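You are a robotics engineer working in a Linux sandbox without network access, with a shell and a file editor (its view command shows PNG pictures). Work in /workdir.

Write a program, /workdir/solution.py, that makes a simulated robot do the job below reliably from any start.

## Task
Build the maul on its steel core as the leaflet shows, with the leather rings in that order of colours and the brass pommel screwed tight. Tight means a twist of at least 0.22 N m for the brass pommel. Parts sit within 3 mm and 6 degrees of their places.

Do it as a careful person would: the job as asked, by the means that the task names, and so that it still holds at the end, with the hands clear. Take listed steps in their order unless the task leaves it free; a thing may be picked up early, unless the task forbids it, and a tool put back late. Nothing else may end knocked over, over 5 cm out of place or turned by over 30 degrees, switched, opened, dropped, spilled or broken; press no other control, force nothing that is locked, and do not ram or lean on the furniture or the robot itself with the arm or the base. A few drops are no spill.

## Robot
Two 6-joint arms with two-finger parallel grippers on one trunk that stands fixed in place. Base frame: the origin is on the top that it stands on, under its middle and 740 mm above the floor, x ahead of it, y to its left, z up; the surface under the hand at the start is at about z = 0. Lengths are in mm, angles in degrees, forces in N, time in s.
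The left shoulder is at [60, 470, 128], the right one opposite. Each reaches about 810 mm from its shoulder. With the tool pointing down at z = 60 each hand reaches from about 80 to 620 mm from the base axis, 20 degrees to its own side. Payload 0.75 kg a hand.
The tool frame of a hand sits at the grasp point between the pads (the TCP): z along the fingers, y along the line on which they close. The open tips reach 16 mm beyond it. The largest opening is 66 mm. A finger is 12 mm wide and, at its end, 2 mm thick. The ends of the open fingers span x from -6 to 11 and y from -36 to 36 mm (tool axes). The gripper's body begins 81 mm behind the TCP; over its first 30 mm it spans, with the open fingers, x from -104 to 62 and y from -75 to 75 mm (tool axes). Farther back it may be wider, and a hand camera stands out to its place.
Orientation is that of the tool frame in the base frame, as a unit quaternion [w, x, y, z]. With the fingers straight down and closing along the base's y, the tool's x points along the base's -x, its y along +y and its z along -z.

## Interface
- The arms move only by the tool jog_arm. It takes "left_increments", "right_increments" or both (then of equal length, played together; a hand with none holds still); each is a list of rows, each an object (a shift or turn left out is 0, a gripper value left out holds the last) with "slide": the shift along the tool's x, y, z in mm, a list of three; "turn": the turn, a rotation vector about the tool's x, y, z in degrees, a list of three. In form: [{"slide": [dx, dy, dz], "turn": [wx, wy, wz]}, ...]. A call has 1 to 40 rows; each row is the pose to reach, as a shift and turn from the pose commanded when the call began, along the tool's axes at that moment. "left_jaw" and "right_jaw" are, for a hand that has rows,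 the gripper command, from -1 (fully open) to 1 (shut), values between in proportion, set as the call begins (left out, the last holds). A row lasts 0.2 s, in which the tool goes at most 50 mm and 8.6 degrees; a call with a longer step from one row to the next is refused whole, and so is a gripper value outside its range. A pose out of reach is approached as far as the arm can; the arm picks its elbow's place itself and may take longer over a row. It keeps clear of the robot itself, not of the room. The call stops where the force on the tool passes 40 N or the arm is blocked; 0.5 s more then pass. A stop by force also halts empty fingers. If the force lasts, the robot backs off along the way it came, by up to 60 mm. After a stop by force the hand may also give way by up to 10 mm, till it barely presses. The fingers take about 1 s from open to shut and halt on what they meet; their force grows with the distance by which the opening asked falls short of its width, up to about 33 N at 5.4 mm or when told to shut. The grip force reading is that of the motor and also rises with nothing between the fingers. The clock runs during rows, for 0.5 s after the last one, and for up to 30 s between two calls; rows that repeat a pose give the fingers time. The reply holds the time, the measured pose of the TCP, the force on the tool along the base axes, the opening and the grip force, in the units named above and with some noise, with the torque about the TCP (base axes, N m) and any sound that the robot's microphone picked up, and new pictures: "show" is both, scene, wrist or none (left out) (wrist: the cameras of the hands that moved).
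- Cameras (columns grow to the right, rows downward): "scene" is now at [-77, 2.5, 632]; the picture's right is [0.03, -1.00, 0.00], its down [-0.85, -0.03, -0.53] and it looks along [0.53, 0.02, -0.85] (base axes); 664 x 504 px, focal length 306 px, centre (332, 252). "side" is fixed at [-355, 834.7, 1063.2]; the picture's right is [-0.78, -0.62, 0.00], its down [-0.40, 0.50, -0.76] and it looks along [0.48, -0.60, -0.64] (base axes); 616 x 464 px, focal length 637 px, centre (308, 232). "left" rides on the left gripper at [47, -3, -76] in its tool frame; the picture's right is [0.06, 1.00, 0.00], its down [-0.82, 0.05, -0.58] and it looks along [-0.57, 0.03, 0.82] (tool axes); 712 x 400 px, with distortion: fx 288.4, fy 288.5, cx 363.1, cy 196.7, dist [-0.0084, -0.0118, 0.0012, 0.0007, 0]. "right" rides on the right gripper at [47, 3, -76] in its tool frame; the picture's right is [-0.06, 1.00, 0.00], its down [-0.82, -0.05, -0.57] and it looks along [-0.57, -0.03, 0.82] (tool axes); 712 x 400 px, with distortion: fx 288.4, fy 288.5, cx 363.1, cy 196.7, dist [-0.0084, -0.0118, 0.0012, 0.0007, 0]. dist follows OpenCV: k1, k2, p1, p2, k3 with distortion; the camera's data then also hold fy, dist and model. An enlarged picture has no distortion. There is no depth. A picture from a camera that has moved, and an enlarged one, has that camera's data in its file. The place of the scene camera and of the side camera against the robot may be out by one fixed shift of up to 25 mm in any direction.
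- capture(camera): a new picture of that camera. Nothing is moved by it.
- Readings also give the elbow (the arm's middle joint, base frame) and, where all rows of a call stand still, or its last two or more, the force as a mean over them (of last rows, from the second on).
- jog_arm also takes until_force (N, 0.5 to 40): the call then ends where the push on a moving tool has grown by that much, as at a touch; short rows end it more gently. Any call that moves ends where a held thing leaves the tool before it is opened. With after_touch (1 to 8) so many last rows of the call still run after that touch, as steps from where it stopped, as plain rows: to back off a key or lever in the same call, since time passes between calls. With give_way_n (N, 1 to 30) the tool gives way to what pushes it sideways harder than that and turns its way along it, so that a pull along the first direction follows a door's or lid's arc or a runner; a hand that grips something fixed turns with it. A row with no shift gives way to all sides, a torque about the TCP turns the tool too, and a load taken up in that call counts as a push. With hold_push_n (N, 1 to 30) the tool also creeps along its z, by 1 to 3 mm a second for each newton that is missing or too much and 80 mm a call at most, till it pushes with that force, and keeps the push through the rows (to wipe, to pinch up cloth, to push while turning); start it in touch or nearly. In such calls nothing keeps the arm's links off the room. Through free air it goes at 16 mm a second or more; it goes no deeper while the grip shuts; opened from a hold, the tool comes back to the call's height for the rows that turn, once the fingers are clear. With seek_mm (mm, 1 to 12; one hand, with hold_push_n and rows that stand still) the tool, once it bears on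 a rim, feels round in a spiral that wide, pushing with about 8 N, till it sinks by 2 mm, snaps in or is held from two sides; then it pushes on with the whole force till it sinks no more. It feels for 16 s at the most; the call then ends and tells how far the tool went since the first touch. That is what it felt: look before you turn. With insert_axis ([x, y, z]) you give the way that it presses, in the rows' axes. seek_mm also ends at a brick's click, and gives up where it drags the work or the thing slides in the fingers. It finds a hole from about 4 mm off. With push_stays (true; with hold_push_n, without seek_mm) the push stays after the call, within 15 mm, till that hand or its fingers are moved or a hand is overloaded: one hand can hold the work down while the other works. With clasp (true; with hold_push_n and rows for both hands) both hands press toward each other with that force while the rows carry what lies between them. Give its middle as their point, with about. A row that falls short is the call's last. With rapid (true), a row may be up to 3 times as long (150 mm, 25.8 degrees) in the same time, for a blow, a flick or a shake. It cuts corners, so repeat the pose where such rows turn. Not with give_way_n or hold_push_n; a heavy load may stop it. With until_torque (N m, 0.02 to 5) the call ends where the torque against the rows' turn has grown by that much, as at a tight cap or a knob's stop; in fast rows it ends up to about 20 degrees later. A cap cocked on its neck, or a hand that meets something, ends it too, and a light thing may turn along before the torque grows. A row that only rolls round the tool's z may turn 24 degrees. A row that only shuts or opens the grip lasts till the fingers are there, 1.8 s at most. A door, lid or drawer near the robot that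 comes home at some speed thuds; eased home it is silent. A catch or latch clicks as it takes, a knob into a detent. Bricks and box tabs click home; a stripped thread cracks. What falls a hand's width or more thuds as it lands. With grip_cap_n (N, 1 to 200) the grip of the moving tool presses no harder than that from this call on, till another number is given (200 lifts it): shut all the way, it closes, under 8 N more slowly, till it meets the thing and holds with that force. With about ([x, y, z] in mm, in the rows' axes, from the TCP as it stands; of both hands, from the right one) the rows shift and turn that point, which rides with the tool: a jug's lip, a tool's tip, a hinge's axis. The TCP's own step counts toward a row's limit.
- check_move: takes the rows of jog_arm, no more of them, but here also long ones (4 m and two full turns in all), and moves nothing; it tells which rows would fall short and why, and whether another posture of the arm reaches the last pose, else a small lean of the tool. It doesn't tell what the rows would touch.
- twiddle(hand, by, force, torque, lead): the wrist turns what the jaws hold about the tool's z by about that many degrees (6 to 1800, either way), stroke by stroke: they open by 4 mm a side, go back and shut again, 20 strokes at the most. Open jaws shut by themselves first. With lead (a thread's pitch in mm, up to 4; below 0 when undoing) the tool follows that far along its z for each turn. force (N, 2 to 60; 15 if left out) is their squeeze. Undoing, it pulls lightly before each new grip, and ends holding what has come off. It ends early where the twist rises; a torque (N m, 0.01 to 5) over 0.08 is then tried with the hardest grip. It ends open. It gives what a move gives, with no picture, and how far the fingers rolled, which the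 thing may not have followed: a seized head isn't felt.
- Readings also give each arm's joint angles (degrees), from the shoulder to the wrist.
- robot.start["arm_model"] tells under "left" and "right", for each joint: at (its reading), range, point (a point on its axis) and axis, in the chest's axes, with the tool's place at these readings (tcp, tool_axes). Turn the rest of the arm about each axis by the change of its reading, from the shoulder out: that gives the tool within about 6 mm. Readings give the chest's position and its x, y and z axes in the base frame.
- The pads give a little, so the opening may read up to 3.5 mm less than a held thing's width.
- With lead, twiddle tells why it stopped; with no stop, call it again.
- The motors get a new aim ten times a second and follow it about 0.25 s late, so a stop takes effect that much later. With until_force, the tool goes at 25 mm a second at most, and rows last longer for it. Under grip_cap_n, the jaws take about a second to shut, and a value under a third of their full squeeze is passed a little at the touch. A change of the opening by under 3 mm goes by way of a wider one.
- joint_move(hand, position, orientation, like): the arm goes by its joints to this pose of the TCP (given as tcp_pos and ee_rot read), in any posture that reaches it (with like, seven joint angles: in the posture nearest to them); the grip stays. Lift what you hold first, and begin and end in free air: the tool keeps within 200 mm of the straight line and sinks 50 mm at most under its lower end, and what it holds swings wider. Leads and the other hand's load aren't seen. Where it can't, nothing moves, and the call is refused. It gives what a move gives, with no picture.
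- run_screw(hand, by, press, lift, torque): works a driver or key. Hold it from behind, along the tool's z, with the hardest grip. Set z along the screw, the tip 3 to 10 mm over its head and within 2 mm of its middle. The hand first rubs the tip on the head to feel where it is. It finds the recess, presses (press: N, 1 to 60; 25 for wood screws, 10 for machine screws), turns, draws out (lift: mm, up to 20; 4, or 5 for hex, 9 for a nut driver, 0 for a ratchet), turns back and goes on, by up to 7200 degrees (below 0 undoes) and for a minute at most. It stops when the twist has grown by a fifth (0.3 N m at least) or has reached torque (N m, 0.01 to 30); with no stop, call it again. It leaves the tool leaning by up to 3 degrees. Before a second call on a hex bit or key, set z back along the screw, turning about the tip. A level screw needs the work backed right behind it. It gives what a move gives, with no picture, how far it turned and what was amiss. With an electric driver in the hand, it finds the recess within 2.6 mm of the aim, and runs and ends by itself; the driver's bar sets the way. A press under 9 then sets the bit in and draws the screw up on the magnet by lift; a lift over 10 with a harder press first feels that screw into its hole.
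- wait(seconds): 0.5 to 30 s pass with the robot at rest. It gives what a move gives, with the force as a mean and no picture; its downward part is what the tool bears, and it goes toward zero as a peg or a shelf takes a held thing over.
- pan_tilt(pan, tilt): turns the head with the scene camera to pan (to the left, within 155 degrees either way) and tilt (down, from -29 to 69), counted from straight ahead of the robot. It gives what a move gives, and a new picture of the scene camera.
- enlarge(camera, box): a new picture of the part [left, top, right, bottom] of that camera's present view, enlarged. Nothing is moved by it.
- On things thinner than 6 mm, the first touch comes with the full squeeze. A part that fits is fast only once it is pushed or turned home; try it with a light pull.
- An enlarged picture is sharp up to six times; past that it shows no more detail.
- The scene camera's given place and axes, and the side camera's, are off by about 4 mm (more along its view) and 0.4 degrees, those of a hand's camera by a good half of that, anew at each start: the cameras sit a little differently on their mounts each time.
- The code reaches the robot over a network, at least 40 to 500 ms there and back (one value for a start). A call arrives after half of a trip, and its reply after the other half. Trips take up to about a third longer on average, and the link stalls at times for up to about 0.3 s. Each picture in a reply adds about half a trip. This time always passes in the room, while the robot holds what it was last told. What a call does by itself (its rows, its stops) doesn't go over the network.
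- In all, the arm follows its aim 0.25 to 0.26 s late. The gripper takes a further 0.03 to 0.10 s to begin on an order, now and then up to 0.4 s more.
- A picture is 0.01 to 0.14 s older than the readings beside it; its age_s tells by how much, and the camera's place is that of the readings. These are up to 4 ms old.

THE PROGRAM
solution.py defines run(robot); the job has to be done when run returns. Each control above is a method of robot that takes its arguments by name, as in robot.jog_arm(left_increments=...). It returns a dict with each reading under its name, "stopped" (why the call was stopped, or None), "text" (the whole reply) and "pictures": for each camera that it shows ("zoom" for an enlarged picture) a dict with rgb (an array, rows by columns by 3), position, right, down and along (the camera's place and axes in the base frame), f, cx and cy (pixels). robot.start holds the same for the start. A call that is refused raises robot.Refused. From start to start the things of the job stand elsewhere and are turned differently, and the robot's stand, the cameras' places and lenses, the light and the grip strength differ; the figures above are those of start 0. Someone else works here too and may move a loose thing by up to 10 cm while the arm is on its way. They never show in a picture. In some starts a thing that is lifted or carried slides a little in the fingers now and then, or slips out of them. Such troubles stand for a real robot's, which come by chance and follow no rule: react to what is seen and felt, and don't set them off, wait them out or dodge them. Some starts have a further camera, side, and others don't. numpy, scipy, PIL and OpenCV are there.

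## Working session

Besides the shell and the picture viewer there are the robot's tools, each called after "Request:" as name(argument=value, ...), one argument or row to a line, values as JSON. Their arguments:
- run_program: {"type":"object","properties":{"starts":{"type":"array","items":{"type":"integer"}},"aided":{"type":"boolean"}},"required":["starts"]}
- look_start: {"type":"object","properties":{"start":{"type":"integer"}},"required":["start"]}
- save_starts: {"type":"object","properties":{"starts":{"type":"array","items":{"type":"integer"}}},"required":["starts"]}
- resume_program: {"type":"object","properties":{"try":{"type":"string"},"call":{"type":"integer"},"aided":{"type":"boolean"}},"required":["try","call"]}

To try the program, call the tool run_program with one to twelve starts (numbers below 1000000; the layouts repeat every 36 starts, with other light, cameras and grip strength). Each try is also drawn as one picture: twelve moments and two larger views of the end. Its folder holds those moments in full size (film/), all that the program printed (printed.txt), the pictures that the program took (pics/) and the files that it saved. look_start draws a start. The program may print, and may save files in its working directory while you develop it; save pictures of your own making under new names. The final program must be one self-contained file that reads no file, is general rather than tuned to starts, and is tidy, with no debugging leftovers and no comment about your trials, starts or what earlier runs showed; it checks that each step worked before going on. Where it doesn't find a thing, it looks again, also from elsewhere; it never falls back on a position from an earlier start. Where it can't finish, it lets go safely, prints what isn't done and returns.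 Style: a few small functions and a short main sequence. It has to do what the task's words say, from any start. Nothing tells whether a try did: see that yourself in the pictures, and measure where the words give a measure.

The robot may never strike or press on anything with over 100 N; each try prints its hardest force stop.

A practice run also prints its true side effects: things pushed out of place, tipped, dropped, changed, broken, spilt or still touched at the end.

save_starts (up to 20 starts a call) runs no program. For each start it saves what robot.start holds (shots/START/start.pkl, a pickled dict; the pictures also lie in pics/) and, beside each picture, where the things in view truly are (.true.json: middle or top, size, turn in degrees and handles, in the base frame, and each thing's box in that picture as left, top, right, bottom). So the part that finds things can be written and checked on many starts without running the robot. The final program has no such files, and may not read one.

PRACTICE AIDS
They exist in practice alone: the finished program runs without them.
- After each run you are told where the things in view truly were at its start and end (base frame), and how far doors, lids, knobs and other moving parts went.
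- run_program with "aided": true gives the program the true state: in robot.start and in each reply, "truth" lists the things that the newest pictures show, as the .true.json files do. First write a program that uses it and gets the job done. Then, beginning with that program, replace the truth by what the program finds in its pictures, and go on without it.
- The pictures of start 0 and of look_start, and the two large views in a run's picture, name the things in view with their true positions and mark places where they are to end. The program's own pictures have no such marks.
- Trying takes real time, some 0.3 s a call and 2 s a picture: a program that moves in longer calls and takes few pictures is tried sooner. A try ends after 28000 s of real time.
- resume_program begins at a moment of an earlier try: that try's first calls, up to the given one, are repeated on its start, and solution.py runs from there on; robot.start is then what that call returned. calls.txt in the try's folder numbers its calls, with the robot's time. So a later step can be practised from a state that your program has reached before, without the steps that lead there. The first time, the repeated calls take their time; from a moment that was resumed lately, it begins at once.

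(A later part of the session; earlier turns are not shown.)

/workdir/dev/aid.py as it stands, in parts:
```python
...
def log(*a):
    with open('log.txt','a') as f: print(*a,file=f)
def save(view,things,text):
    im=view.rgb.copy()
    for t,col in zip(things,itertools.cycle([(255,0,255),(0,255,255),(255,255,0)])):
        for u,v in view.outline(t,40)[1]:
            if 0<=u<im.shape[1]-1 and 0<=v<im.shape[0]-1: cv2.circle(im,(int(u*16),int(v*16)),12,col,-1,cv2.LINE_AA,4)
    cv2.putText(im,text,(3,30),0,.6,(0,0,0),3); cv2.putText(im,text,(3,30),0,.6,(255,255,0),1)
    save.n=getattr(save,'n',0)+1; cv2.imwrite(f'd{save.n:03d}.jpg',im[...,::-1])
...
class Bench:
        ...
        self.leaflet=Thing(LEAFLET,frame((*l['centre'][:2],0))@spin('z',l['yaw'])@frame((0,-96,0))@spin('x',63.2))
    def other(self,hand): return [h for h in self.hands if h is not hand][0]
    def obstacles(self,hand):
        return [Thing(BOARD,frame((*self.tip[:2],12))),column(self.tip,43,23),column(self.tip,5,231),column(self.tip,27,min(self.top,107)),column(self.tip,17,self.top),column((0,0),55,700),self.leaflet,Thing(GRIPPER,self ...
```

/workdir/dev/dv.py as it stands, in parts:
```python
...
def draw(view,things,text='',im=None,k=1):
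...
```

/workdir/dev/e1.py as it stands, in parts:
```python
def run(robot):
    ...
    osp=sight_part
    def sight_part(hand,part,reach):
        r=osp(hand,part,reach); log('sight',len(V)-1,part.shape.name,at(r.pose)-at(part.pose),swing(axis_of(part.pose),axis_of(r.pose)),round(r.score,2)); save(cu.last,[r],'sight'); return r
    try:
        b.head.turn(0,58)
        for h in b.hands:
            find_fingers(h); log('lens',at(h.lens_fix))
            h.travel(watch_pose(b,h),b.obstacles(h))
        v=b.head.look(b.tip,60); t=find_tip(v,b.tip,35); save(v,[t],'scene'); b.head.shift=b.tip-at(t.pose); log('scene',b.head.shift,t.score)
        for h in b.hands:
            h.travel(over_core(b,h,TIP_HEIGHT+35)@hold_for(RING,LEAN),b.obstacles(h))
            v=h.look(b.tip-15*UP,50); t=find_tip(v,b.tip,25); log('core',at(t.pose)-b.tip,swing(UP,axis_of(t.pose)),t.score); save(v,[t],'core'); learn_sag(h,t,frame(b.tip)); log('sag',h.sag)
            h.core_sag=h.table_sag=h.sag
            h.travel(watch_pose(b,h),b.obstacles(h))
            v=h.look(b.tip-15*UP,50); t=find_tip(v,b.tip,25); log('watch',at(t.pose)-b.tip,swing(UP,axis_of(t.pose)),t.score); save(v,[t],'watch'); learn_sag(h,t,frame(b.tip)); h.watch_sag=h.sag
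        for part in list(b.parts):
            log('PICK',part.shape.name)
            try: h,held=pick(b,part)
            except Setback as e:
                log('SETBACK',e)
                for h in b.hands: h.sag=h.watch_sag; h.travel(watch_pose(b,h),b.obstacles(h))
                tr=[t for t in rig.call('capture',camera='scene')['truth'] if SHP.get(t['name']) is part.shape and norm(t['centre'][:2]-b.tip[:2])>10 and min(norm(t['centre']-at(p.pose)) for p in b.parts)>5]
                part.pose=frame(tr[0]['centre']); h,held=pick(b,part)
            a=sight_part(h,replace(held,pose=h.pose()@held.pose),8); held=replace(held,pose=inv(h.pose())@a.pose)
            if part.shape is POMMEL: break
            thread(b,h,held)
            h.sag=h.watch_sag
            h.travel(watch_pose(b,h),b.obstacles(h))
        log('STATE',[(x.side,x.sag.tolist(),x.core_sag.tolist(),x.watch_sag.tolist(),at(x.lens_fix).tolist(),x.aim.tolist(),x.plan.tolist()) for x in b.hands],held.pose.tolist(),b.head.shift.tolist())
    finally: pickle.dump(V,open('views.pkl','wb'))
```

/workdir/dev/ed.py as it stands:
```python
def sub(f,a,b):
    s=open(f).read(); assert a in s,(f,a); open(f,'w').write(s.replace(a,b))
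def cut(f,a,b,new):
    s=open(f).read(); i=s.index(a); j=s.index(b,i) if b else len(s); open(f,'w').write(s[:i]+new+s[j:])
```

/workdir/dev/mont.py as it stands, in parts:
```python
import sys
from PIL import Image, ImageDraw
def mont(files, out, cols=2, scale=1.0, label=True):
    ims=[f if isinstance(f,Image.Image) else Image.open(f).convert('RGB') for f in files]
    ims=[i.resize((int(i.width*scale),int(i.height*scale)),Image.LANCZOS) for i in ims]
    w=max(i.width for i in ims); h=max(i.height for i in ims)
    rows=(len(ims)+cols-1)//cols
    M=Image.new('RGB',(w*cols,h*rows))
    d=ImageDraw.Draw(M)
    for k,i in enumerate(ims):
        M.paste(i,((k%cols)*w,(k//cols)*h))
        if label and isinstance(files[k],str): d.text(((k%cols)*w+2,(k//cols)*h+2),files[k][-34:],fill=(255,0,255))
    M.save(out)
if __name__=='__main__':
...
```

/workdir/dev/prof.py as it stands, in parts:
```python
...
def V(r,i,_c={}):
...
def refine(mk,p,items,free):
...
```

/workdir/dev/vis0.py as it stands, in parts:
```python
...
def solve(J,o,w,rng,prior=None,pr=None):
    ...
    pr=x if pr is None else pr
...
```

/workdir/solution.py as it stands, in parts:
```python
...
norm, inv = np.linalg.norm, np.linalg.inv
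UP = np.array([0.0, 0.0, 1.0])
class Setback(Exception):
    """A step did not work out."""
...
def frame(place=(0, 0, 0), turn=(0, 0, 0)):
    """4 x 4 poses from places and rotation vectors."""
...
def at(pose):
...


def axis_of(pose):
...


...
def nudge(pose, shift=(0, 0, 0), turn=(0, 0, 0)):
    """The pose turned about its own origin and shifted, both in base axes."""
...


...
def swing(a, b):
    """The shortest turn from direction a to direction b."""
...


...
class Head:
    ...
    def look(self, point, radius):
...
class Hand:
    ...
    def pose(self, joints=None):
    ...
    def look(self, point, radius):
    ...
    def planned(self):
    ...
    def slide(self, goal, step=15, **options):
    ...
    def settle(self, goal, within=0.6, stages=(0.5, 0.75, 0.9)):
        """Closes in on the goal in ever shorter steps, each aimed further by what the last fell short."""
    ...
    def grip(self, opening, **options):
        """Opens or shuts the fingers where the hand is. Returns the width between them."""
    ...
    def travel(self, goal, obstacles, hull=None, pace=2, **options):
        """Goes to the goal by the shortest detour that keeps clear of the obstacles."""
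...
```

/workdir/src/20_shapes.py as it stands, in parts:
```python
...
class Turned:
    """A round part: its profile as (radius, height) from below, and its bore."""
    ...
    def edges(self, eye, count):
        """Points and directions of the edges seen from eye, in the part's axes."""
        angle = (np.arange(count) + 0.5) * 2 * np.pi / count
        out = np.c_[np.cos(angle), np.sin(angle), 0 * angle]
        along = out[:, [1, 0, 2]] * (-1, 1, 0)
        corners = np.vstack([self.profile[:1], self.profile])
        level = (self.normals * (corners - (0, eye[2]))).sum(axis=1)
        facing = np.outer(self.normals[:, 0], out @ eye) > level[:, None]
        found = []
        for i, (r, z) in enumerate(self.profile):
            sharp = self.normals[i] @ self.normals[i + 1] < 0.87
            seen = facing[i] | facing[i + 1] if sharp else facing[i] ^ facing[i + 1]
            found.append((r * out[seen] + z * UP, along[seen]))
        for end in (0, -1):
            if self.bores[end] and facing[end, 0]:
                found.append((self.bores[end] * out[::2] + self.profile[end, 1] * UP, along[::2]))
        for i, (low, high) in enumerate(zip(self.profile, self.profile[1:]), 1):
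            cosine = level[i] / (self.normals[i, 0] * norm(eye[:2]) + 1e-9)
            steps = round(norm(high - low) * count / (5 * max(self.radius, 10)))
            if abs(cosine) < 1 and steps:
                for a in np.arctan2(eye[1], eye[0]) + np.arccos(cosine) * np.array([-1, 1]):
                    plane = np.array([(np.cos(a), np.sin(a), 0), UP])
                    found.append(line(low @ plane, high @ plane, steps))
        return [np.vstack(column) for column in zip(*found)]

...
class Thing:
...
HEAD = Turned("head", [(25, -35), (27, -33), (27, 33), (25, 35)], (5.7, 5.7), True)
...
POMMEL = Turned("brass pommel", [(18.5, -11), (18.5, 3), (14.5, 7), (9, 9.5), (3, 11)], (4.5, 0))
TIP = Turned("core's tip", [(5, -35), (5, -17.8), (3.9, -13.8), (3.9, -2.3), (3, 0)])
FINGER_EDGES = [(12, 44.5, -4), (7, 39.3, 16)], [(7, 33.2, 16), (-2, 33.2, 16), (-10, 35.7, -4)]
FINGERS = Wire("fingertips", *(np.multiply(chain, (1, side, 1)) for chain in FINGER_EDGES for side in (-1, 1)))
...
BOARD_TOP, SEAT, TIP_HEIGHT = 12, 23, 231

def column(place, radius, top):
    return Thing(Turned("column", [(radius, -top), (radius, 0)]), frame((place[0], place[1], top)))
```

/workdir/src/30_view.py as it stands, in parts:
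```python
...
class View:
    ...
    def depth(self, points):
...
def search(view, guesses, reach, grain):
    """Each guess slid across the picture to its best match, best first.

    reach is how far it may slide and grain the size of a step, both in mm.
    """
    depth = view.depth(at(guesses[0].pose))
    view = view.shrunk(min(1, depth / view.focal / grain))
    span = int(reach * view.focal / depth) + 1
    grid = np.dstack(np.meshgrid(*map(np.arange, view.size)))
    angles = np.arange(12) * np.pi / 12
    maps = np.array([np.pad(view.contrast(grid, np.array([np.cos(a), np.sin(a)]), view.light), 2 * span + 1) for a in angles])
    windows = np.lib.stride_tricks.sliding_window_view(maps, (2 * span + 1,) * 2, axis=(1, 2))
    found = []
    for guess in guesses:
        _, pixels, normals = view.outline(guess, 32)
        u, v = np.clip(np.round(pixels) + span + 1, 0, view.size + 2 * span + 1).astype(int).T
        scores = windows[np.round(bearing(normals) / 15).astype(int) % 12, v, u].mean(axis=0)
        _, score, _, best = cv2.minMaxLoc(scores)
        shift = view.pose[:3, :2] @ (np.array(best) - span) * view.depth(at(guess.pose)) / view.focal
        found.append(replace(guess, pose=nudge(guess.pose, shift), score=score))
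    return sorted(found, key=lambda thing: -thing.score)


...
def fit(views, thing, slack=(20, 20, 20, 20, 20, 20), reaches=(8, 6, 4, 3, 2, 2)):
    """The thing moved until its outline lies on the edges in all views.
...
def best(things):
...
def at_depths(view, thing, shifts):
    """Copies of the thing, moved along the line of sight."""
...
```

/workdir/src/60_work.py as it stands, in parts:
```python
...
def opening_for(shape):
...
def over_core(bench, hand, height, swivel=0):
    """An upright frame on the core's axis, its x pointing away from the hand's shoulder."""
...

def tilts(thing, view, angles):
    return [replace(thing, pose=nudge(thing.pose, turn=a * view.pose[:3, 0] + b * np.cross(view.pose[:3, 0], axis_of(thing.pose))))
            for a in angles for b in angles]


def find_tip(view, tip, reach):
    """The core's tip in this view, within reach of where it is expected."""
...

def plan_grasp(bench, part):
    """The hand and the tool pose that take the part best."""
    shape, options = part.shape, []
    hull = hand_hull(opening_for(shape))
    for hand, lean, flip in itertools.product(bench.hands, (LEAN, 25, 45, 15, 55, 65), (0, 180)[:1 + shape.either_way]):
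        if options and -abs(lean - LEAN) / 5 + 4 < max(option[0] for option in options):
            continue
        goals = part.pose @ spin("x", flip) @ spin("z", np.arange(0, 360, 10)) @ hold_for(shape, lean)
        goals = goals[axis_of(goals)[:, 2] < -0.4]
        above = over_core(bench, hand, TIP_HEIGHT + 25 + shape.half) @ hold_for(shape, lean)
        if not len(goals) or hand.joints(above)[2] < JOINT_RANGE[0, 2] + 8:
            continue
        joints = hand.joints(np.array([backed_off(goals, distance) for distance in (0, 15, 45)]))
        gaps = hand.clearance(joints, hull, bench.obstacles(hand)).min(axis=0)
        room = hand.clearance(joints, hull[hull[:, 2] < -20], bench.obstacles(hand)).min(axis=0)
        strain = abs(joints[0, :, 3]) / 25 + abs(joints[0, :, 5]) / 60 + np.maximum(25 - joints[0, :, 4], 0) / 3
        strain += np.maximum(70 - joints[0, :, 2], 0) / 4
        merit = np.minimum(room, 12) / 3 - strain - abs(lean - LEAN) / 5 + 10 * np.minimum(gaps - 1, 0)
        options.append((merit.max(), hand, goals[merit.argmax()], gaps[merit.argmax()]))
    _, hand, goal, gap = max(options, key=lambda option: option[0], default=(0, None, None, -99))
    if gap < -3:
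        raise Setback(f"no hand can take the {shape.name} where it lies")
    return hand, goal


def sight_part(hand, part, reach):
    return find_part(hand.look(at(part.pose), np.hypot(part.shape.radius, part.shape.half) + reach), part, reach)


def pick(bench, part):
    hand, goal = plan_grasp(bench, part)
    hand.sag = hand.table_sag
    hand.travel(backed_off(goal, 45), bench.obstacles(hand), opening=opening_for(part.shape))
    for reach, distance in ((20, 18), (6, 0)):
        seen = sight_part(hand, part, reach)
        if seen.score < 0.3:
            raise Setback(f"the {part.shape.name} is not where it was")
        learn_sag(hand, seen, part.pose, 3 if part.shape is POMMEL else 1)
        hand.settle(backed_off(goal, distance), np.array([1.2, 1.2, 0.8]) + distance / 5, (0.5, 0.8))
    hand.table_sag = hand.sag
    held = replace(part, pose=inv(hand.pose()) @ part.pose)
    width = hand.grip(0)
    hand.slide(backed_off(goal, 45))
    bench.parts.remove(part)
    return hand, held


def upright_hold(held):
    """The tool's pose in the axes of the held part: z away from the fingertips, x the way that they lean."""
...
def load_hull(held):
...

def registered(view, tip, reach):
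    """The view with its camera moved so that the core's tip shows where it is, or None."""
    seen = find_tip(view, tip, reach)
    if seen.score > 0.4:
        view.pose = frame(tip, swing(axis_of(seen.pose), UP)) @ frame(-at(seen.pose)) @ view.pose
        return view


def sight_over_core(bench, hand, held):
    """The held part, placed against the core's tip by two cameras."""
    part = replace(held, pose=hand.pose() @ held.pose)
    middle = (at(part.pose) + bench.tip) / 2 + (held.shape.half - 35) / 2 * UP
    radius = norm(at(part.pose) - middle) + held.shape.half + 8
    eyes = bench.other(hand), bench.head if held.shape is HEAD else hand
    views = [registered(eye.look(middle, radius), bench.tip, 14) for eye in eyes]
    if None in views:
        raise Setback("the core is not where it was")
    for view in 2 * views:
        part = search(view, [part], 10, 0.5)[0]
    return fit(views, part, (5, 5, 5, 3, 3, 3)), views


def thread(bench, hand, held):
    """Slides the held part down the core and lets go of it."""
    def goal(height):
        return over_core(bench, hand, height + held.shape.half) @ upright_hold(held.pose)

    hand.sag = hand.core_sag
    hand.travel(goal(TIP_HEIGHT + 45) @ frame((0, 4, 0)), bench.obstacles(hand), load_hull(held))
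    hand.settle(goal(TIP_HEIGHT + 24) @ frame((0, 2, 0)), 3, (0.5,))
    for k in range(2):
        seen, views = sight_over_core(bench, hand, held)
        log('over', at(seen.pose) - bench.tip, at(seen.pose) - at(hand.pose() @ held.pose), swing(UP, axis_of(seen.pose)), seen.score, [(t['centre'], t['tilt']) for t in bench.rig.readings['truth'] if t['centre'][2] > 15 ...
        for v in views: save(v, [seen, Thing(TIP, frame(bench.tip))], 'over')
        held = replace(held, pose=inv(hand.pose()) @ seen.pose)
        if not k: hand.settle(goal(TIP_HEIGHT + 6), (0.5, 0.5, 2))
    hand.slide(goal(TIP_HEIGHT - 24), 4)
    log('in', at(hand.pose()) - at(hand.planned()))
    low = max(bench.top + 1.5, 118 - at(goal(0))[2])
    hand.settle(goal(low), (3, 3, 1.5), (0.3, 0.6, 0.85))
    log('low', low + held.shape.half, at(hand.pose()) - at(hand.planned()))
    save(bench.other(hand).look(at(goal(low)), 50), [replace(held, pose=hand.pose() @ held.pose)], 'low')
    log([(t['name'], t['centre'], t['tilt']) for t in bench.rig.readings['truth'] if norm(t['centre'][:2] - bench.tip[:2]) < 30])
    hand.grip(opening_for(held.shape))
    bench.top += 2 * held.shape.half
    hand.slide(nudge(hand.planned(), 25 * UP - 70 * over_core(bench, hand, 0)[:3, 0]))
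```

View /workdir/tmp/m.png

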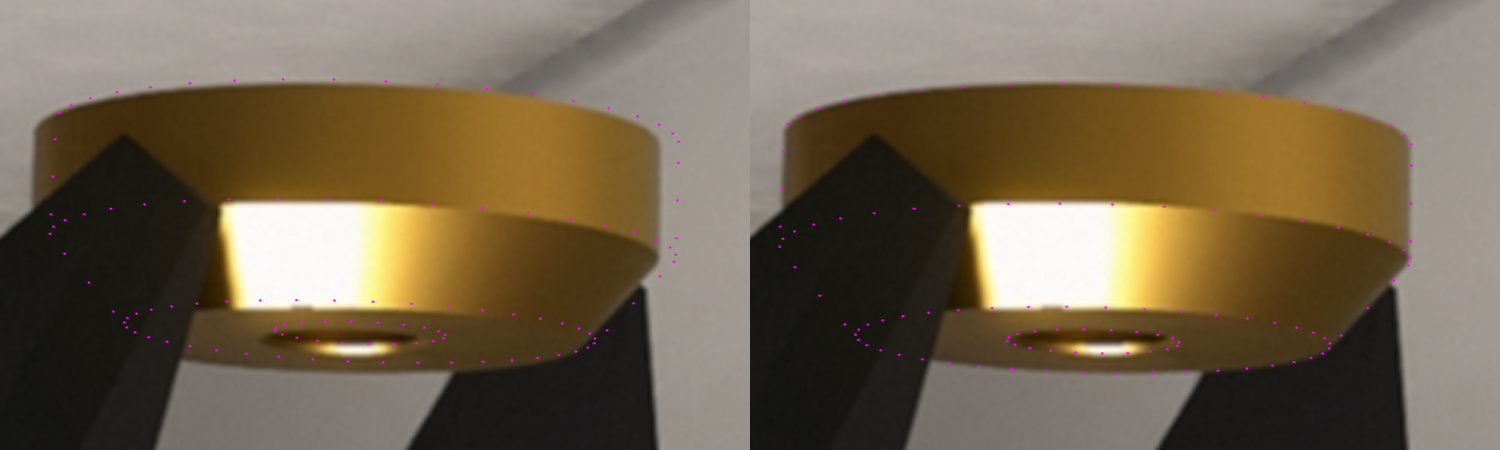

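```bash
cd /workdir && python3 - <<'E'
exec(open('dev/ed.py').read())
f='src/30_view.py'
sub(f,"np.sin(a)]), view.light), 2","np.sin(a)]), 2 * view.light), 2")
cut('src/20_shapes.py','TIP = Turned','FINGER_EDGES =','')
sub('src/20_shapes.py','def column(','''def core_end(length):
    """So much of the core's upper end."""
    profile = [(r, z) for r, z in ((5, -17.8), (3.9, -13.8), (3.9, -2.3), (3, 0)) if z > 1 - length]
    return Turned("core", [(profile[0][0], -length)] + profile)


def column(''')
sub('src/20_shapes.py',"            found.append((r * out[seen] + z * UP, along[seen]))","            if i or self.bores[0]:\n                found.append((r * out[seen] + z * UP, along[seen]))")
f='src/60_work.py'
cut(f,'def tilts','def plan_grasp','''def find(view, thing, reach, tilts=(0,), tilt_doubt=20):
    """The thing in this view, within reach of where it is expected."""
    across = view.pose[:3, 0], np.cross(view.pose[:3, 0], axis_of(thing.pose))
    depths = np.linspace(-1, 1, 7) * (0.6 * reach + 0.03 * view.depth(at(thing.pose)))
    guesses = [guess for angles in itertools.product(tilts, tilts)
               for guess in at_depths(view, replace(thing, pose=nudge(thing.pose, turn=np.dot(angles, across))), depths)]
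    matches = search(view, guesses, reach, 0.5)[:16]
    return best(fit([view], match, (20, 20, 20) + (tilt_doubt,) * 3) for match in matches)


''')
cut(f,'def sight_part','def pick','''def sight_part(hand, part, reach):
    view = hand.look(at(part.pose), np.hypot(part.shape.radius, part.shape.half) + reach)
    return find(view, part, reach, (-4, 0, 4))


''')
cut(f,'def registered',None,'''def sight_over_core(bench, hand, held):
    """The pose of the held part, from how two cameras show it against the core's tip."""
    part = replace(held, pose=hand.pose() @ held.pose)
    middle = (at(part.pose) + bench.tip) / 2 + (held.shape.half - 35) / 2 * UP
    rays, normals, eyes = [], [], []
    for camera in bench.other(hand), bench.head if held.shape is HEAD else hand:
        view = camera.look(middle, norm(at(part.pose) - middle) + held.shape.half + 12)
        tip, seen = find(view, bench.core(), 10, tilt_doubt=1.5), find(view, part, 12, (-3, 0, 3), 4)
        save(view, [seen, tip], f'over {seen.score:.2f} {tip.score:.2f}'); log('  tip', at(tip.pose) - bench.tip, swing(UP, axis_of(tip.pose)), round(tip.score, 2), 'part', at(seen.pose) - at(part.pose), swing(UP, axis_of(seen.pose)), round(seen.score, 2))
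        if tip.score < 0.35 or seen.score < 0.25:
            raise Setback(f"the {held.shape.name} does not show over the core")
        tip, = at_depths(view, tip, [view.depth(bench.tip) - view.depth(at(tip.pose))])
        fix = frame(bench.tip, swing(axis_of(tip.pose), UP)) @ frame(-at(tip.pose))
        eyes.append(at(fix @ view.pose))
        rays.append(at(fix @ seen.pose) - eyes[-1])
        normals.append(np.cross(rays[-1], axis_of(fix @ seen.pose)))
    axis = np.cross(*normals)
    normals.append(np.cross(normals[0], rays[0]))
    place = np.linalg.solve(normals, np.sum(np.multiply(normals, eyes + eyes[:1]), axis=1))
    return frame(place, swing(UP, axis * axis[2]))


def thread(bench, hand, held):
    """Slides the held part down the core and lets go of it."""
    def goal(height):
        return over_core(bench, hand, height + held.shape.half) @ upright_hold(held.pose)

    hand.sag = hand.core_sag
    hand.travel(goal(TIP_HEIGHT + 55) @ frame((0, 5, 0)), bench.obstacles(hand), load_hull(held))
    hand.settle(goal(TIP_HEIGHT + 26) @ frame((0, 2, 0)), 3, (0.4, 0.7))
    seen = sight_over_core(bench, hand, held)
    log('over', at(seen) - bench.tip, at(seen) - at(hand.pose() @ held.pose), swing(UP, axis_of(seen)), [(t['centre'] - bench.tip, t['tilt']) for t in bench.rig.readings['truth'] if t['centre'][2] > 235])
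    held = replace(held, pose=inv(hand.pose()) @ seen)
    hand.settle(goal(TIP_HEIGHT + 3), (0.5, 0.5, 2))
    save(bench.other(hand).look(bench.tip, 30), [], 'near')
    log('near', at(hand.pose()) - at(hand.planned()), [(t['centre'] - bench.tip, t['tilt']) for t in bench.rig.readings['truth'] if t['centre'][2] > 230])
    if held.shape is POMMEL: return held
    hand.slide(goal(TIP_HEIGHT - 18), 4)
    log('in', at(hand.pose()) - at(hand.planned()))
    low = max(bench.top + 1.5, 118 - at(goal(0))[2])
    hand.settle(goal(low), (3, 3, 1.5), (0.3, 0.6, 0.85))
    log('low', low + held.shape.half, at(hand.pose()) - at(hand.planned()), hand.bias)
    save(bench.other(hand).look(at(goal(low)), 50), [replace(held, pose=hand.pose() @ held.pose)], 'low')
    log([(t['centre'], t['tilt']) for t in bench.rig.readings['truth'] if norm(t['centre'][:2] - bench.tip[:2]) < 30])
    hand.grip(opening_for(held.shape))
    bench.top += 2 * held.shape.half
    hand.slide(nudge(hand.planned(), 25 * UP - 70 * over_core(bench, hand, 0)[:3, 0]))
''')
sub('dev/aid.py',"    def other(","    def core(self): return Thing(core_end(min(45,TIP_HEIGHT-self.top)),frame(self.tip))\n    def other(")
s=open('dev/e1.py').read()
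s=s.replace('find_tip(v,b.tip,35)','find(v,b.core(),35,tilt_doubt=.3)').replace('find_tip(v,b.tip,25)','find(v,b.core(),25,(-3,0,3),2)')
s=s.replace("save(v,[t],'watch');","save(v,[t],'watch'); t,=at_depths(v,t,[v.depth(b.tip)-v.depth(at(t.pose))]);").replace("save(v,[t],'scene');","save(v,[t],'scene'); t,=at_depths(v,t,[(at(t.pose)[2]-231)/.68]);")
s=s.replace("            if part.shape is POMMEL: break\n            thread(b,h,held)\n","            held=thread(b,h,held)\n            if part.shape is POMMEL: break\n")
open('dev/e1.py','w').write(s)
E
cat src/*.py dev/aid.py dev/e1.py > solution.py
```

```text
(no output)
```

Request:
run_program(
  starts=[3],
  aided=true,
)

```text
start 3: the program crashed; ended at 405 s after 342 calls; force stops 0; side effects: maul pommel is still touched; picture: runs/013_start3/film.png
truly, at the start (base frame, mm): maul head middle [345.0, 162.0, 47.0], turned 45.0 degrees; brass guard middle [254.0, -188.0, 19.0], turned 121.0 degrees; leather grip ring middle [228.0, -259.0, 9.0], turned -119.0 degrees; leather grip ring middle [492.0, 27.0, 9.0], turned -17.0 degrees; leather grip ring middle [281.0, -29.0, 21.0], turned 68.0 degrees; leather grip ring middle [428.0, 97.0, 21.0], turned -132.0 degrees; leather grip ring middle [507.0, -119.0, 9.0], turned 115.0 degrees; leather grip ring middle [298.0, 89.0, 21.0], turned 147.0 degrees; ferrule middle [283.0, 253.0, 17.0], turned -126.0 degrees; brass pommel middle [215.0, -59.0, 11.0], turned 9.0 degrees; maul core middle [360.0, 5.0, 122.0], turned -90.0 degrees; maul kit board middle [360.0, 5.0, 12.0], turned -90.0 degrees; leaflet middle [612.0, 288.0, 133.0], turned -92.0 degrees; polishing cloth middle [354.0, 483.0, 15.0], its own corners [[396.0, 429.0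, 1.0], [434.0, 554.0, 1.0], [428.0, 555.0, 1.0], [255.0, 512.0, 1.0]], 36% lying open
truly, at the end (base frame, mm): maul head middle [360.0, 4.0, 59.0], turned 56.0 degrees; brass guard middle [360.0, 5.0, 101.0], turned -81.0 degrees; leather grip ring middle [360.0, 5.0, 116.0], turned 108.0 degrees; leather grip ring middle [360.0, 5.0, 133.0], turned -60.0 degrees; leather grip ring middle [360.0, 5.0, 150.0], turned 51.0 degrees; leather grip ring middle [360.0, 5.0, 167.0], turned -148.0 degrees; leather grip ring middle [360.0, 5.0, 184.0], turned 133.0 degrees; leather grip ring middle [360.0, 5.0, 201.0], turned 152.0 degrees; ferrule middle [360.0, 5.0, 215.0], turned 13.0 degrees; brass pommel middle [360.0, 9.0, 269.0], turned 23.0 degrees; maul core middle [360.0, 5.0, 122.0], turned -90.0 degrees; maul kit board middle [360.0, 5.0, 12.0], turned -90.0 degrees; polishing cloth middle [381.0, -499.0, 15.0], its own corners [[456.0, -494.0, 1.0], [381.0, -450.0, 8.0], [242.0, -444.0, 1.0], [408.0, -573.0, 1.0]], 32% lying open; leaflet middle [612.0, 288.0, 133.0], turned -92.0 degrees
Traceback (most recent call last):
  File "solution.py", line 747, in run
    held=thread(b,h,held)
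  File "solution.py", line 664, in thread
    seen = sight_over_core(bench, hand, held)
  File "solution.py", line 644, in sight_over_core
    raise Setback(f"the {held.shape.name} does not show over the core")
<run_path>.Setback: the brass pommel does not show over the core
```

```bash
cd /workdir; grep -v '^    ' runs/013_start3/log.txt | cut -c1-200 | grep -v '^ \[' ; grep stopped runs/013_start3/log.txt
```

```text
lens [ 2.6 -0.5 -3.1]
lens [0.  1.  0.3]
scene [18.1 -8.6  0. ] 0.736389
core [-8.9 -5.  -1. ] [ 0.1 -1.1  0. ] 0.84734815
sag [ 1.2  0.2 -0.1 -0.3  2.3 -0.6]
watch [ 7.9 -3.1  8. ] [-2.2 -2.   0. ] 0.7853969
core [-8.7 -0.7 -3.6] [-3.1 -0.9  0. ] 0.79573834
sag [-1.1  0.3 -0.4  0.8  1.3  0.9]
watch [ 9.6 18.8 -4.3] [-0.  -0.9  0. ] 0.7841324
PICK head
sight 7 head [1.5 5.9 1.6] [-0.7 -1.7  0. ] 0.69
sight 8 head [-0.4  1.6 -0.6] [-0.7 -1.   0. ] 0.73
sight 9 head [-0.6  1.3  1.5] [-0.7 -0.3 -0. ] 0.77
  tip [ 6.5 21.3 -5. ] [ 0.   0.1 -0. ] 0.78 part [ 0.  -5.9 -0.9] [ 2.3  0.4 -0. ] 0.72
  tip [ 1.  -0.2 -2.5] [ 0.6  0.  -0. ] 0.65 part [ 0.6 -1.6 -1.6] [ 0.7  0.8 -0. ] 0.43
over [ 1.   0.3 59.6] [ 1.  -0.6 -1.4] [ 0.1  1.  -0. ] [(array([ 1.,  0., 59.]), 1)]
near [-0.9  0.5  0.4] [(array([ 0.,  0., 38.]), 1)]
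in [ 1.2 -1.   0.5]
low 94.77287773307249 [ 0.   1.5 -2.6] [[-2.1 -5.6  8.4]
[([359.0, 3.0, 91.0], 1), ([359.0, 3.0, 122.0], 1), ([360.0, 5.0, 12.0], 0)]
PICK brass guard
sight 14 brass guard [ 0.6  3.7 -2.7] [ 0.7 -0.8  0. ] 0.84
sight 15 brass guard [-0.1  0.  -0.2] [ 0.1 -0.4  0. ] 0.83
sight 16 brass guard [0.8 0.1 0.3] [ 0.3  0.1 -0. ] 0.83
  tip [ 0.6 -2.2 -0.3] [-0.3 -0.   0. ] 0.79 part [ 0.4  3.  -0.4] [-0.7  0.6  0. ] 0.64
  tip [ 0.   0.5 -0.2] [-0.6 -0.7  0. ] 0.83 part [ 0.3 -2.  -0.4] [-0.1 -0.1  0. ] 0.81
over [-0.2 -0.7 32.1] [ 1.6 -1.3 -1.3] [ 0.2  0.8 -0. ] [(array([ 0., -1., 32.]), 1)]
near [-0.2  0.4  0.5] [(array([ 0.,  0., 10.]), 1)]
in [-0.4  0.  -1.7]
low 104.11156236282304 [ 0.3  0.4 -1.3] [[ 1.7  0.4  0.9]
[([360.0, 4.0, 59.0], 0), ([360.0, 4.0, 103.0], 1), ([360.0, 5.0, 122.0], 0), ([360.0, 5.0, 12.0], 0)]
PICK leather ring
sight 21 leather ring [-0.4 -2.8 -1.6] [ 0.3 -0.3  0. ] 0.76
sight 22 leather ring [ 0.5  0.1 -0.1] [ 0.4 -0.5  0. ] 0.69
sight 23 leather ring [ 0.8 -1.5  1.2] [ 0.7 -0.2  0. ] 0.83
  tip [ 0.3 -2.  -0.3] [-0.2 -0.1  0. ] 0.78 part [ 1.1  3.5 -0.3] [-0.5  0.5  0. ] 0.68
  tip [ 0.2  0.4 -0.5] [-0.3 -0.8  0. ] 0.84 part [ 1.3 -1.3 -0.7] [ 0.2 -0.2  0. ] 0.79
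over [ 0.8 -0.2 34. ] [ 2.5 -0.4 -1. ] [ 0.2  0.8 -0. ] [(array([ 0.,  0., 33.]), 1)]
near [ 0.2 -0.4 -0.6] [(array([ 0., -1., 11.]), 0)]
in [ 0.  -0.3  1.6]
low 117.0 [-0.3 -0.   0.2] [[ 0.9 -0.5 -0.7]
[([359.0, 4.0, 59.0], 0), ([359.0, 4.0, 101.0], 0), ([359.0, 4.0, 117.0], 0), ([360.0, 4.0, 122.0], 0), ([360.0, 5.0, 12.0], 0)]
PICK leather ring
sight 28 leather ring [-5.  -2.8 -6.7] [-1.3  0.1  0. ] 0.8
sight 29 leather ring [-0.2  1.1 -0.1] [-1.2 -0.3  0. ] 0.7
sight 30 leather ring [-0.5 -0.7  2.2] [-0.8 -0.4  0. ] 0.76
  tip [ 5.5 20.2 -4.7] [-0.  -0.1  0. ] 0.82 part [-0.  -3.1 -1.5] [ 0.9 -0.3  0. ] 0.61
  tip [ 0.  -1.6 -1.1] [-0.5 -0.4  0. ] 0.91 part [ 0.   0.2 -1.8] [-0.  -0.5  0. ] 0.77
over [ 4.5  1.  33.3] [ 1.   0.3 -1.9] [ 0.4 -0.1  0. ] [(array([ 4.,  1., 33.]), 1)]
near [ 0.   0.  -0.8] [(array([ 0., -1., 11.]), 1)]
in [-0.2  1.1 -0.8]
low 134.0 [0.5 0.9 0.5] [[-0.2 -0.7  1.1]
[([359.0, 4.0, 59.0], 0), ([359.0, 4.0, 101.0], 0), ([360.0, 4.0, 117.0], 0), ([360.0, 4.0, 135.0], 1), ([360.0, 4.0, 122.0], 0), ([360.0, 5.0, 12.0], 0)]
PICK leather ring
sight 35 leather ring [-1.2 -6.4  1. ] [-0.8 -0.6  0. ] 0.82
sight 36 leather ring [0.  0.5 0.1] [-0.1 -0.2  0. ] 0.76
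sight 37 leather ring [-0.3  0.5  1. ] [-0.2 -0.1  0. ] 0.73
  tip [ 4.8 16.9 -3.9] [ 0.1 -0.1  0. ] 0.8 part [ 0.5 -3.6 -0.4] [ 0.4  0.3 -0. ] 0.67
  tip [ 0.  -1.  -0.4] [ 0.1 -0.2  0. ] 0.88 part [ 0.2 -0.4 -0.1] [-0.3  0.2  0. ] 0.7
over [ 2.1  0.1 33.4] [ 1.2 -0.9 -0.9] [-0.3  0.5  0. ] [(array([ 2., -1., 33.]), 1)]
near [-0.4 -0.1 -0.1] [(array([-1., -1., 11.]), 1)]
in [-1.1  0.5  0.6]
low 151.0 [-0.1  0.1  0.1] [[-1.3 -0.4 -0.1]
[([359.0, 4.0, 59.0], 1), ([359.0, 4.0, 101.0], 1), ([359.0, 3.0, 117.0], 1), ([359.0, 3.0, 134.0], 1), ([359.0, 3.0, 151.0], 1), ([359.0, 4.0, 122.0], 1), ([360.0, 5.0, 12.0], 0)]
PICK leather ring
sight 42 leather ring [-0.7  2.3  1.5] [-0.5 -0.5  0. ] 0.78
sight 43 leather ring [-0.1  0.7 -0.1] [-0.6 -0.3  0. ] 0.73
sight 44 leather ring [-0.2  0.2  0.3] [-0.6 -0.3 -0. ] 0.72
  tip [ 5.2 17.9 -4.1] [ 0.2  0.  -0. ] 0.81 part [ 0.2 -3.1  0.1] [ 1.2  0.  -0. ] 0.64
  tip [-0.2 -1.8 -1. ] [-0.5 -0.4  0. ] 0.88 part [-0.1 -0.8 -0.2] [ 0.  -0.2  0. ] 0.73
over [ 2.7  1.5 33.9] [ 0.9 -0.1 -0.4] [ 0.5  0.2 -0. ] [(array([ 3.,  1., 34.]), 1)]
near [-1.2  0.4 -0.4] [(array([-1.,  0., 11.]), 1)]
in [-0.5 -0.5  3.1]
low 168.0 [-0.1  0.3  2. ] [[-0.2 -0.9  1.2]
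[([360.0, 4.0, 59.0], 0), ([360.0, 4.0, 101.0], 0), ([360.0, 4.0, 117.0], 0), ([360.0, 4.0, 134.0], 0), ([360.0, 4.0, 151.0], 0), ([360.0, 3.0, 170.0], 1), ([360.0, 4.0, 122.0], 0), ([360.0, 5.0, 12.0
PICK leather ring
sight 49 leather ring [-1.3 -4.1  0.9] [-0.2 -0.3  0. ] 0.83
sight 50 leather ring [-0.1  0.  -0.6] [ 0.3 -0.3  0. ] 0.75
sight 51 leather ring [-0.6 -0.4 -0.6] [ 0.1 -0.4  0. ] 0.79
  tip [-0.3 -0.1  0.4] [-0.3 -0.   0. ] 0.79 part [-0.5  5.3  0.5] [-1.3  1.   0. ] 0.65
  tip [ 0.   0.3 -0.6] [-0.2 -0.7  0. ] 0.84 part [-0.2  0.2  0.2] [-0.3  0.4  0. ] 0.77
over [ 0.5  1.9 34.4] [ 1.   1.  -0.5] [-0.3  1.2  0. ] [(array([ 0.,  2., 34.]), 1)]
near [-0.4 -0.2 -1.4] [(array([-1.,  0., 10.]), 0)]
in [ 0.7 -0.2  2.1]
low 185.0 [-0.2 -1.   0.1] [[ 1.4 -0.9 -3.7]
[([360.0, 4.0, 59.0], 0), ([359.0, 4.0, 101.0], 0), ([360.0, 4.0, 117.0], 0), ([360.0, 5.0, 134.0], 0), ([360.0, 4.0, 151.0], 0), ([360.0, 4.0, 168.0], 0), ([360.0, 4.0, 185.0], 0), ([360.0, 4.0, 122.
PICK leather ring
sight 56 leather ring [-0.8 -4.1  1. ] [-0.4 -0.5  0. ] 0.85
sight 57 leather ring [ 0.7  0.6 -0.4] [ 0.2 -0.2  0. ] 0.74
sight 58 leather ring [0.7 0.1 0.5] [-0.5  0.1 -0. ] 0.73
  tip [ 4.1 13.9 -3. ] [ 0.1 -0.1  0. ] 0.78 part [ 0.2 -2.8 -0.6] [ 1.2  0.3 -0. ] 0.66
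  tip [ 0.1 -1.9 -1.3] [-0.2 -0.1  0. ] 0.85 part [ 0.1 -0.2 -1.3] [ 0.1  0.3 -0. ] 0.74
over [ 2.3  1.9 33.9] [ 0.9  0.2 -1.2] [ 0.6  0.5 -0. ] [(array([ 2.,  1., 34.]), 2)]
near [ 0.3  0.3 -0.4] [(array([ 0.,  0., 12.]), 1)]
in [0.8 0.3 1. ]
low 202.0 [ 0.   0.8 -0.2] [[-1.7  1.2  6.1]
[([360.0, 4.0, 59.0], 0), ([359.0, 4.0, 101.0], 0), ([360.0, 5.0, 117.0], 0), ([360.0, 5.0, 134.0], 0), ([360.0, 5.0, 151.0], 0), ([360.0, 5.0, 168.0], 0), ([360.0, 5.0, 185.0], 0), ([360.0, 4.0, 202.
PICK ferrule
sight 63 ferrule [-3.  -1.7  0.8] [-1.6 -1.2  0. ] 0.75
sight 64 ferrule [ 0.1  0.3 -0.6] [-1.1 -0.7  0. ] 0.6
sight 65 ferrule [0.7 1.5 0.4] [-0.9  0.1 -0. ] 0.58
  tip [ 1.7  5.  -1.1] [-0.1 -0.2  0. ] 0.7 part [ 2.7  9.7 -1.5] [ 0.5  0.5 -0. ] 0.52
  tip [ 0.7 -1.7 -1. ] [-0.4  0.5  0. ] 0.63 part [ 0.5 -0.4 -0.7] [-0.6 -0.4  0. ] 0.6
over [ 2.2  1.7 31.3] [-0.1  0.5 -0.2] [ 1.7  0.4 -0. ] [(array([ 2.,  1., 31.]), 1)]
near [-0.3  0.4 -0.6] [(array([0., 0., 7.]), 1)]
in [0.3 0.1 3. ]
low 215.5 [ 0.3 -0.1  0.2] [[ 1.7  1.2  2.6]
[([360.0, 4.0, 59.0], 0), ([360.0, 4.0, 101.0], 0), ([360.0, 4.0, 116.0], 0), ([360.0, 5.0, 133.0], 0), ([360.0, 5.0, 150.0], 0), ([360.0, 5.0, 167.0], 0), ([360.0, 4.0, 184.0], 0), ([360.0, 4.0, 201.
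PICK brass pommel
sight 70 brass pommel [ 4.7 -2.  -3.7] [-0.4 -1.2  0. ] 0.62
sight 71 brass pommel [0.6 0.8 1.3] [-0.3 -0.4  0. ] 0.51
sight 72 brass pommel [ 1.2 -3.9 -3.7] [-2.1  0.2  0. ] 0.51
  tip [ 4.8 16.4 -3.5] [ 0.1 -0.1  0. ] 0.73 part [0.3 7.  2.8] [ 5.5  0.4 -0. ] 0.52
  tip [-6.3  4.1 -0.3] [-0. -0.  0.] 0.34 part [-0.4  0.7  1.3] [ 1.1 -0.5  0. ] 0.59
```

```bash
cd /workdir && python3 dev/mont.py tmp/m.png 2 1 $(ls runs/013_start3/d0*.jpg | tail -6)
```

```text
(no output)
```

View /workdir/tmp/m.png

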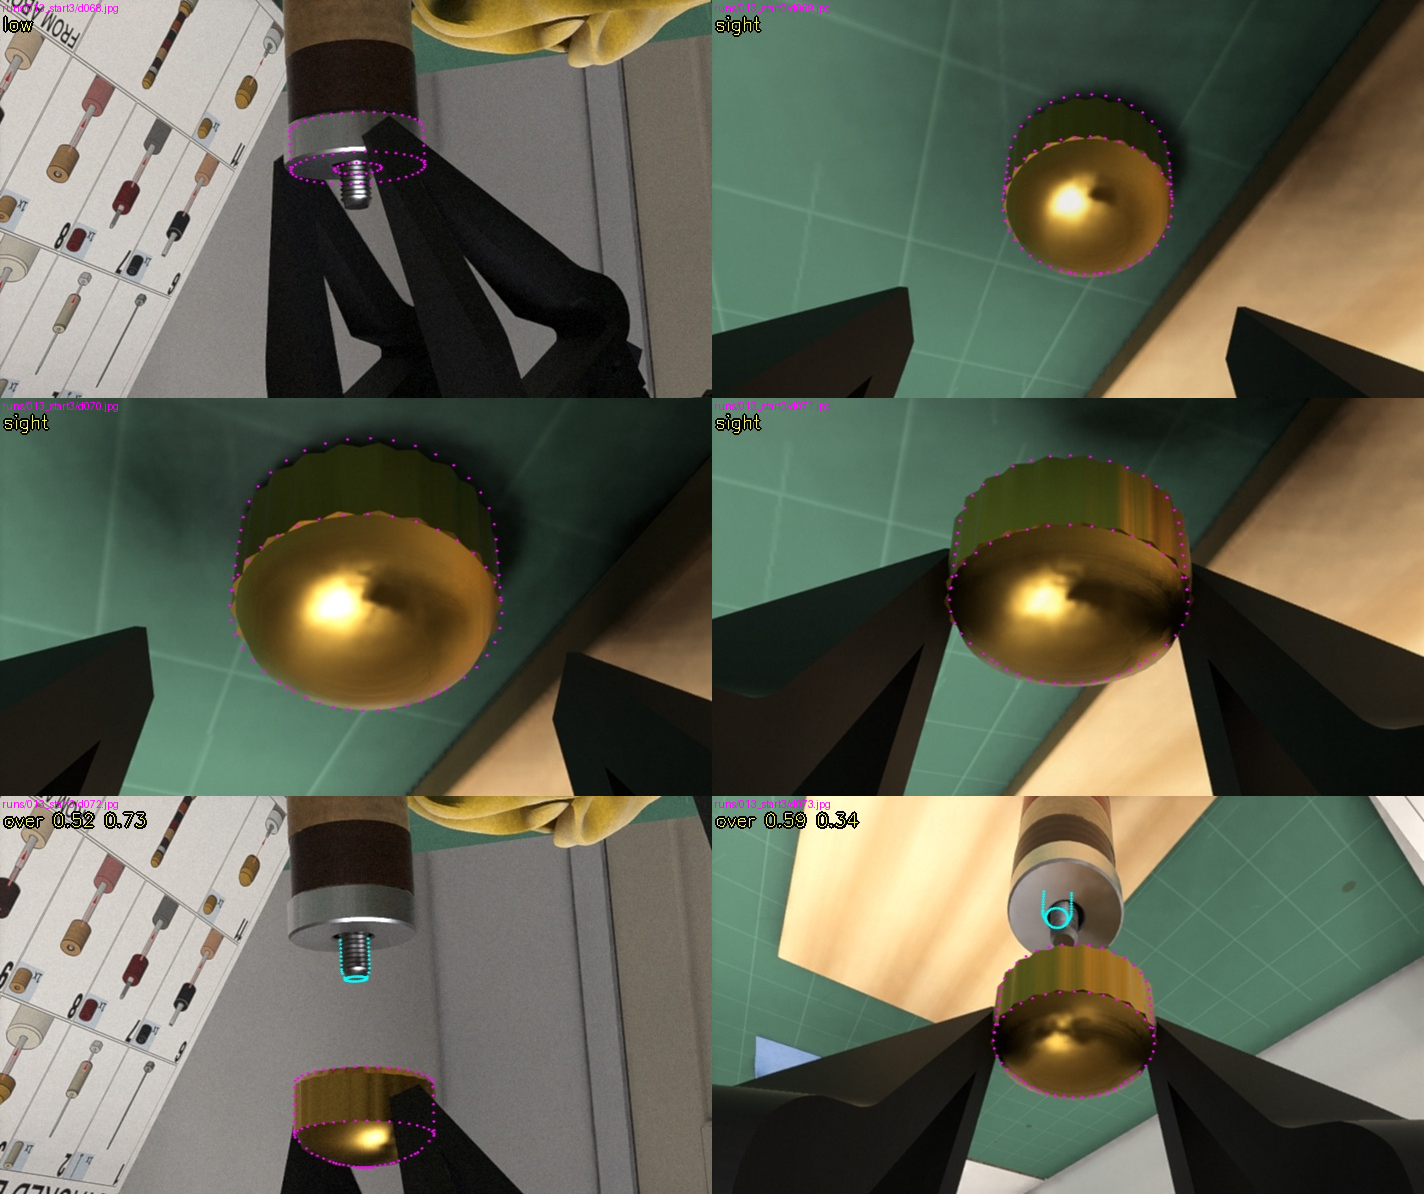

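```bash
cd /workdir/dev; cat > a3.py <<'E'
from prof import *
C='013_start3'; ims=[]
def loc(v,shape,c,reach=18): return v,find(v,Thing(shape,frame(c)),reach,(-4,0,4))
mk=lambda p:Turned('p',[(p[0],-11),(p[0],p[1]),(p[2],p[1]+.01+2),(p[3],p[1]+4.5),(9,p[4]),(4,p[5])],(4.5,0))
p=[18.2,3,16.5,13.5,9.7,11]; s=mk(p)
it=[loc(V(C,70),s,(215,-59,11)),loc(V(C,71),s,(215,-59,11)),loc(V(C,73),s,(360,9,269)),loc(V(C,74),s,(360,9,269))]
T=refine(mk,p,it,[1,2,3,4,5]); print([(at(t.pose),swing(UP,axis_of(t.pose))) for t in T]); ims+=[draw(v,[t],k=2).crop((400,0,1100,800)) for (v,_),t in zip(it,T)][1:2]
ims.append(draw(it[2][0],[T[2]],k=4).crop((1100,1000,1800,1600)))
mk=lambda p:Turned('r',[(p[0],-p[1]),(p[0],p[1])],(p[2],p[2]))
p=[16.5,8.5,5.8]; s=mk(p)
it=[loc(V(C,i+k),s,c) for i,c in((21,(228,-259,9)),(28,(492,27,9)),(35,(281,-29,21)),(42,(428,97,21)),(49,(507,-119,9))) for k in(0,1)]
refine(mk,p,it,[1,2])
p=[17,5,6]; s=mk(p)
it=[loc(V(C,63+k),s,(283,253,17)) for k in(0,1)]+[loc(V(C,k),s,(360,5,215)) for k in(73,74)]
T=refine(mk,p,it,[1,2])
mont(ims,'../tmp/m.png',2)
E
python3 a3.py; tail -22 ../runs/013_start3/log.txt | cut -c1-120; tail -12 ../runs/013_start3/calls.txt
```

```text
[18.2   3.   16.82 14.06 10.45 10.94] [0.62, 0.54, 0.63, 0.57]
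[(array([219.02, -59.14,   9.56]), array([ 0.04, -1.56,  0.  ])), (array([215.22, -57.05,  13.03]), array([-0.72,  0.47,  0.  ])), (array([363.4 ,  16.86, 268.13]), array([ 4.59,  0.26, -0.  ])), (array([361.02,   6.5 , 267.2 ]), array([-0.42, -1.15,  0.  ]))]
[16.5   8.54  5.94] [0.78, 0.75, 0.8, 0.73, 0.82, 0.82, 0.81, 0.77, 0.82, 0.8]
[17.    4.89  6.01] [0.79, 0.61, 0.66, 0.63]
    382.2 left 8 [291.5 268.3 289.2] [10.9 -6.3  5. ] 51.7 0.1  
PICK brass pommel
    386.2 left 15 [212.4 -48.8  66. ] [-3.7 15.   0.5] 54.7 0.0  
sight 70 brass pommel [ 4.7 -2.  -3.7] [-0.4 -1.2  0. ] 0.62
    387.7 left 2 [211.6 -50.2  56.2] [-3.5 11.7  1.5] 54.7 0.0  
    388.8 left 2 [213.5 -55.3  44.5] [-2.4 10.1  4.3] 54.7 0.1  
    389.6 left 1 [214.6 -56.8  39. ] [-1.8  5.8  3. ] 54.7 0.0  
sight 71 brass pommel [0.6 0.8 1.3] [-0.3 -0.4  0. ] 0.51
    391.1 left 2 [214.6 -58.9  29.1] [-1.9  7.3  4.2] 54.7 0.1  
    392.0 left 1 [215.4 -58.2  22.7] [-2.3 12.7  2.5] 54.7 0.1  
    392.9 left 1 [215.7 -58.3  20.6] [-3.3 15.4  2.2] 54.7 0.1  
    393.7 left 1 [216.2 -59.9  20.5] [-3.2 15.9  1.5] 54.7 0.1  
    394.6 left 1 [215.3 -60.1  20.4] [-1.5 11.7  1.6] 54.7 0.0  
    396.3 left 1 [214.3 -60.9  20.9] [-1.4  9.   0.3] 35.8 32.9  
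    397.6 left 3 [207.7 -49.9  59. ] [  4.4 -17.2  -5.7] 35.8 33.3  
sight 72 brass pommel [ 1.2 -3.9 -3.7] [-2.1  0.2  0. ] 0.51
    401.0 left 11 [363.    8.8 308.7] [-13.6  21.1 -16.4] 35.8 32.7  
    402.1 left 2 [362.5   5.9 291.1] [ 18.2 -28.2  14.2] 35.8 33.0  
    403.1 left 2 [361.    8.4 286.9] [ 16.9 -27.7  13.9] 35.8 32.8  
    404.1 left 2 [360.    8.  279.4] [ 16.8 -26.8  11.7] 35.8 32.2  
  tip [ 4.8 16.4 -3.5] [ 0.1 -0.1  0. ] 0.73 part [0.3 7.  2.8] [ 5.5  0.4 -0. ] 0.52
  tip [-6.3  4.1 -0.3] [-0. -0.  0.] 0.34 part [-0.4  0.7  1.3] [ 1.1 -0.5  0. ] 0.59
331 392.9 s jog_arm
332 393.7 s jog_arm
333 394.6 s jog_arm
334 396.3 s jog_arm
335 397.6 s jog_arm
336 397.7 s enlarge
337 401.0 s jog_arm
338 402.1 s jog_arm
339 403.1 s jog_arm
340 404.1 s jog_arm
341 404.2 s enlarge
342 404.9 s enlarge
```

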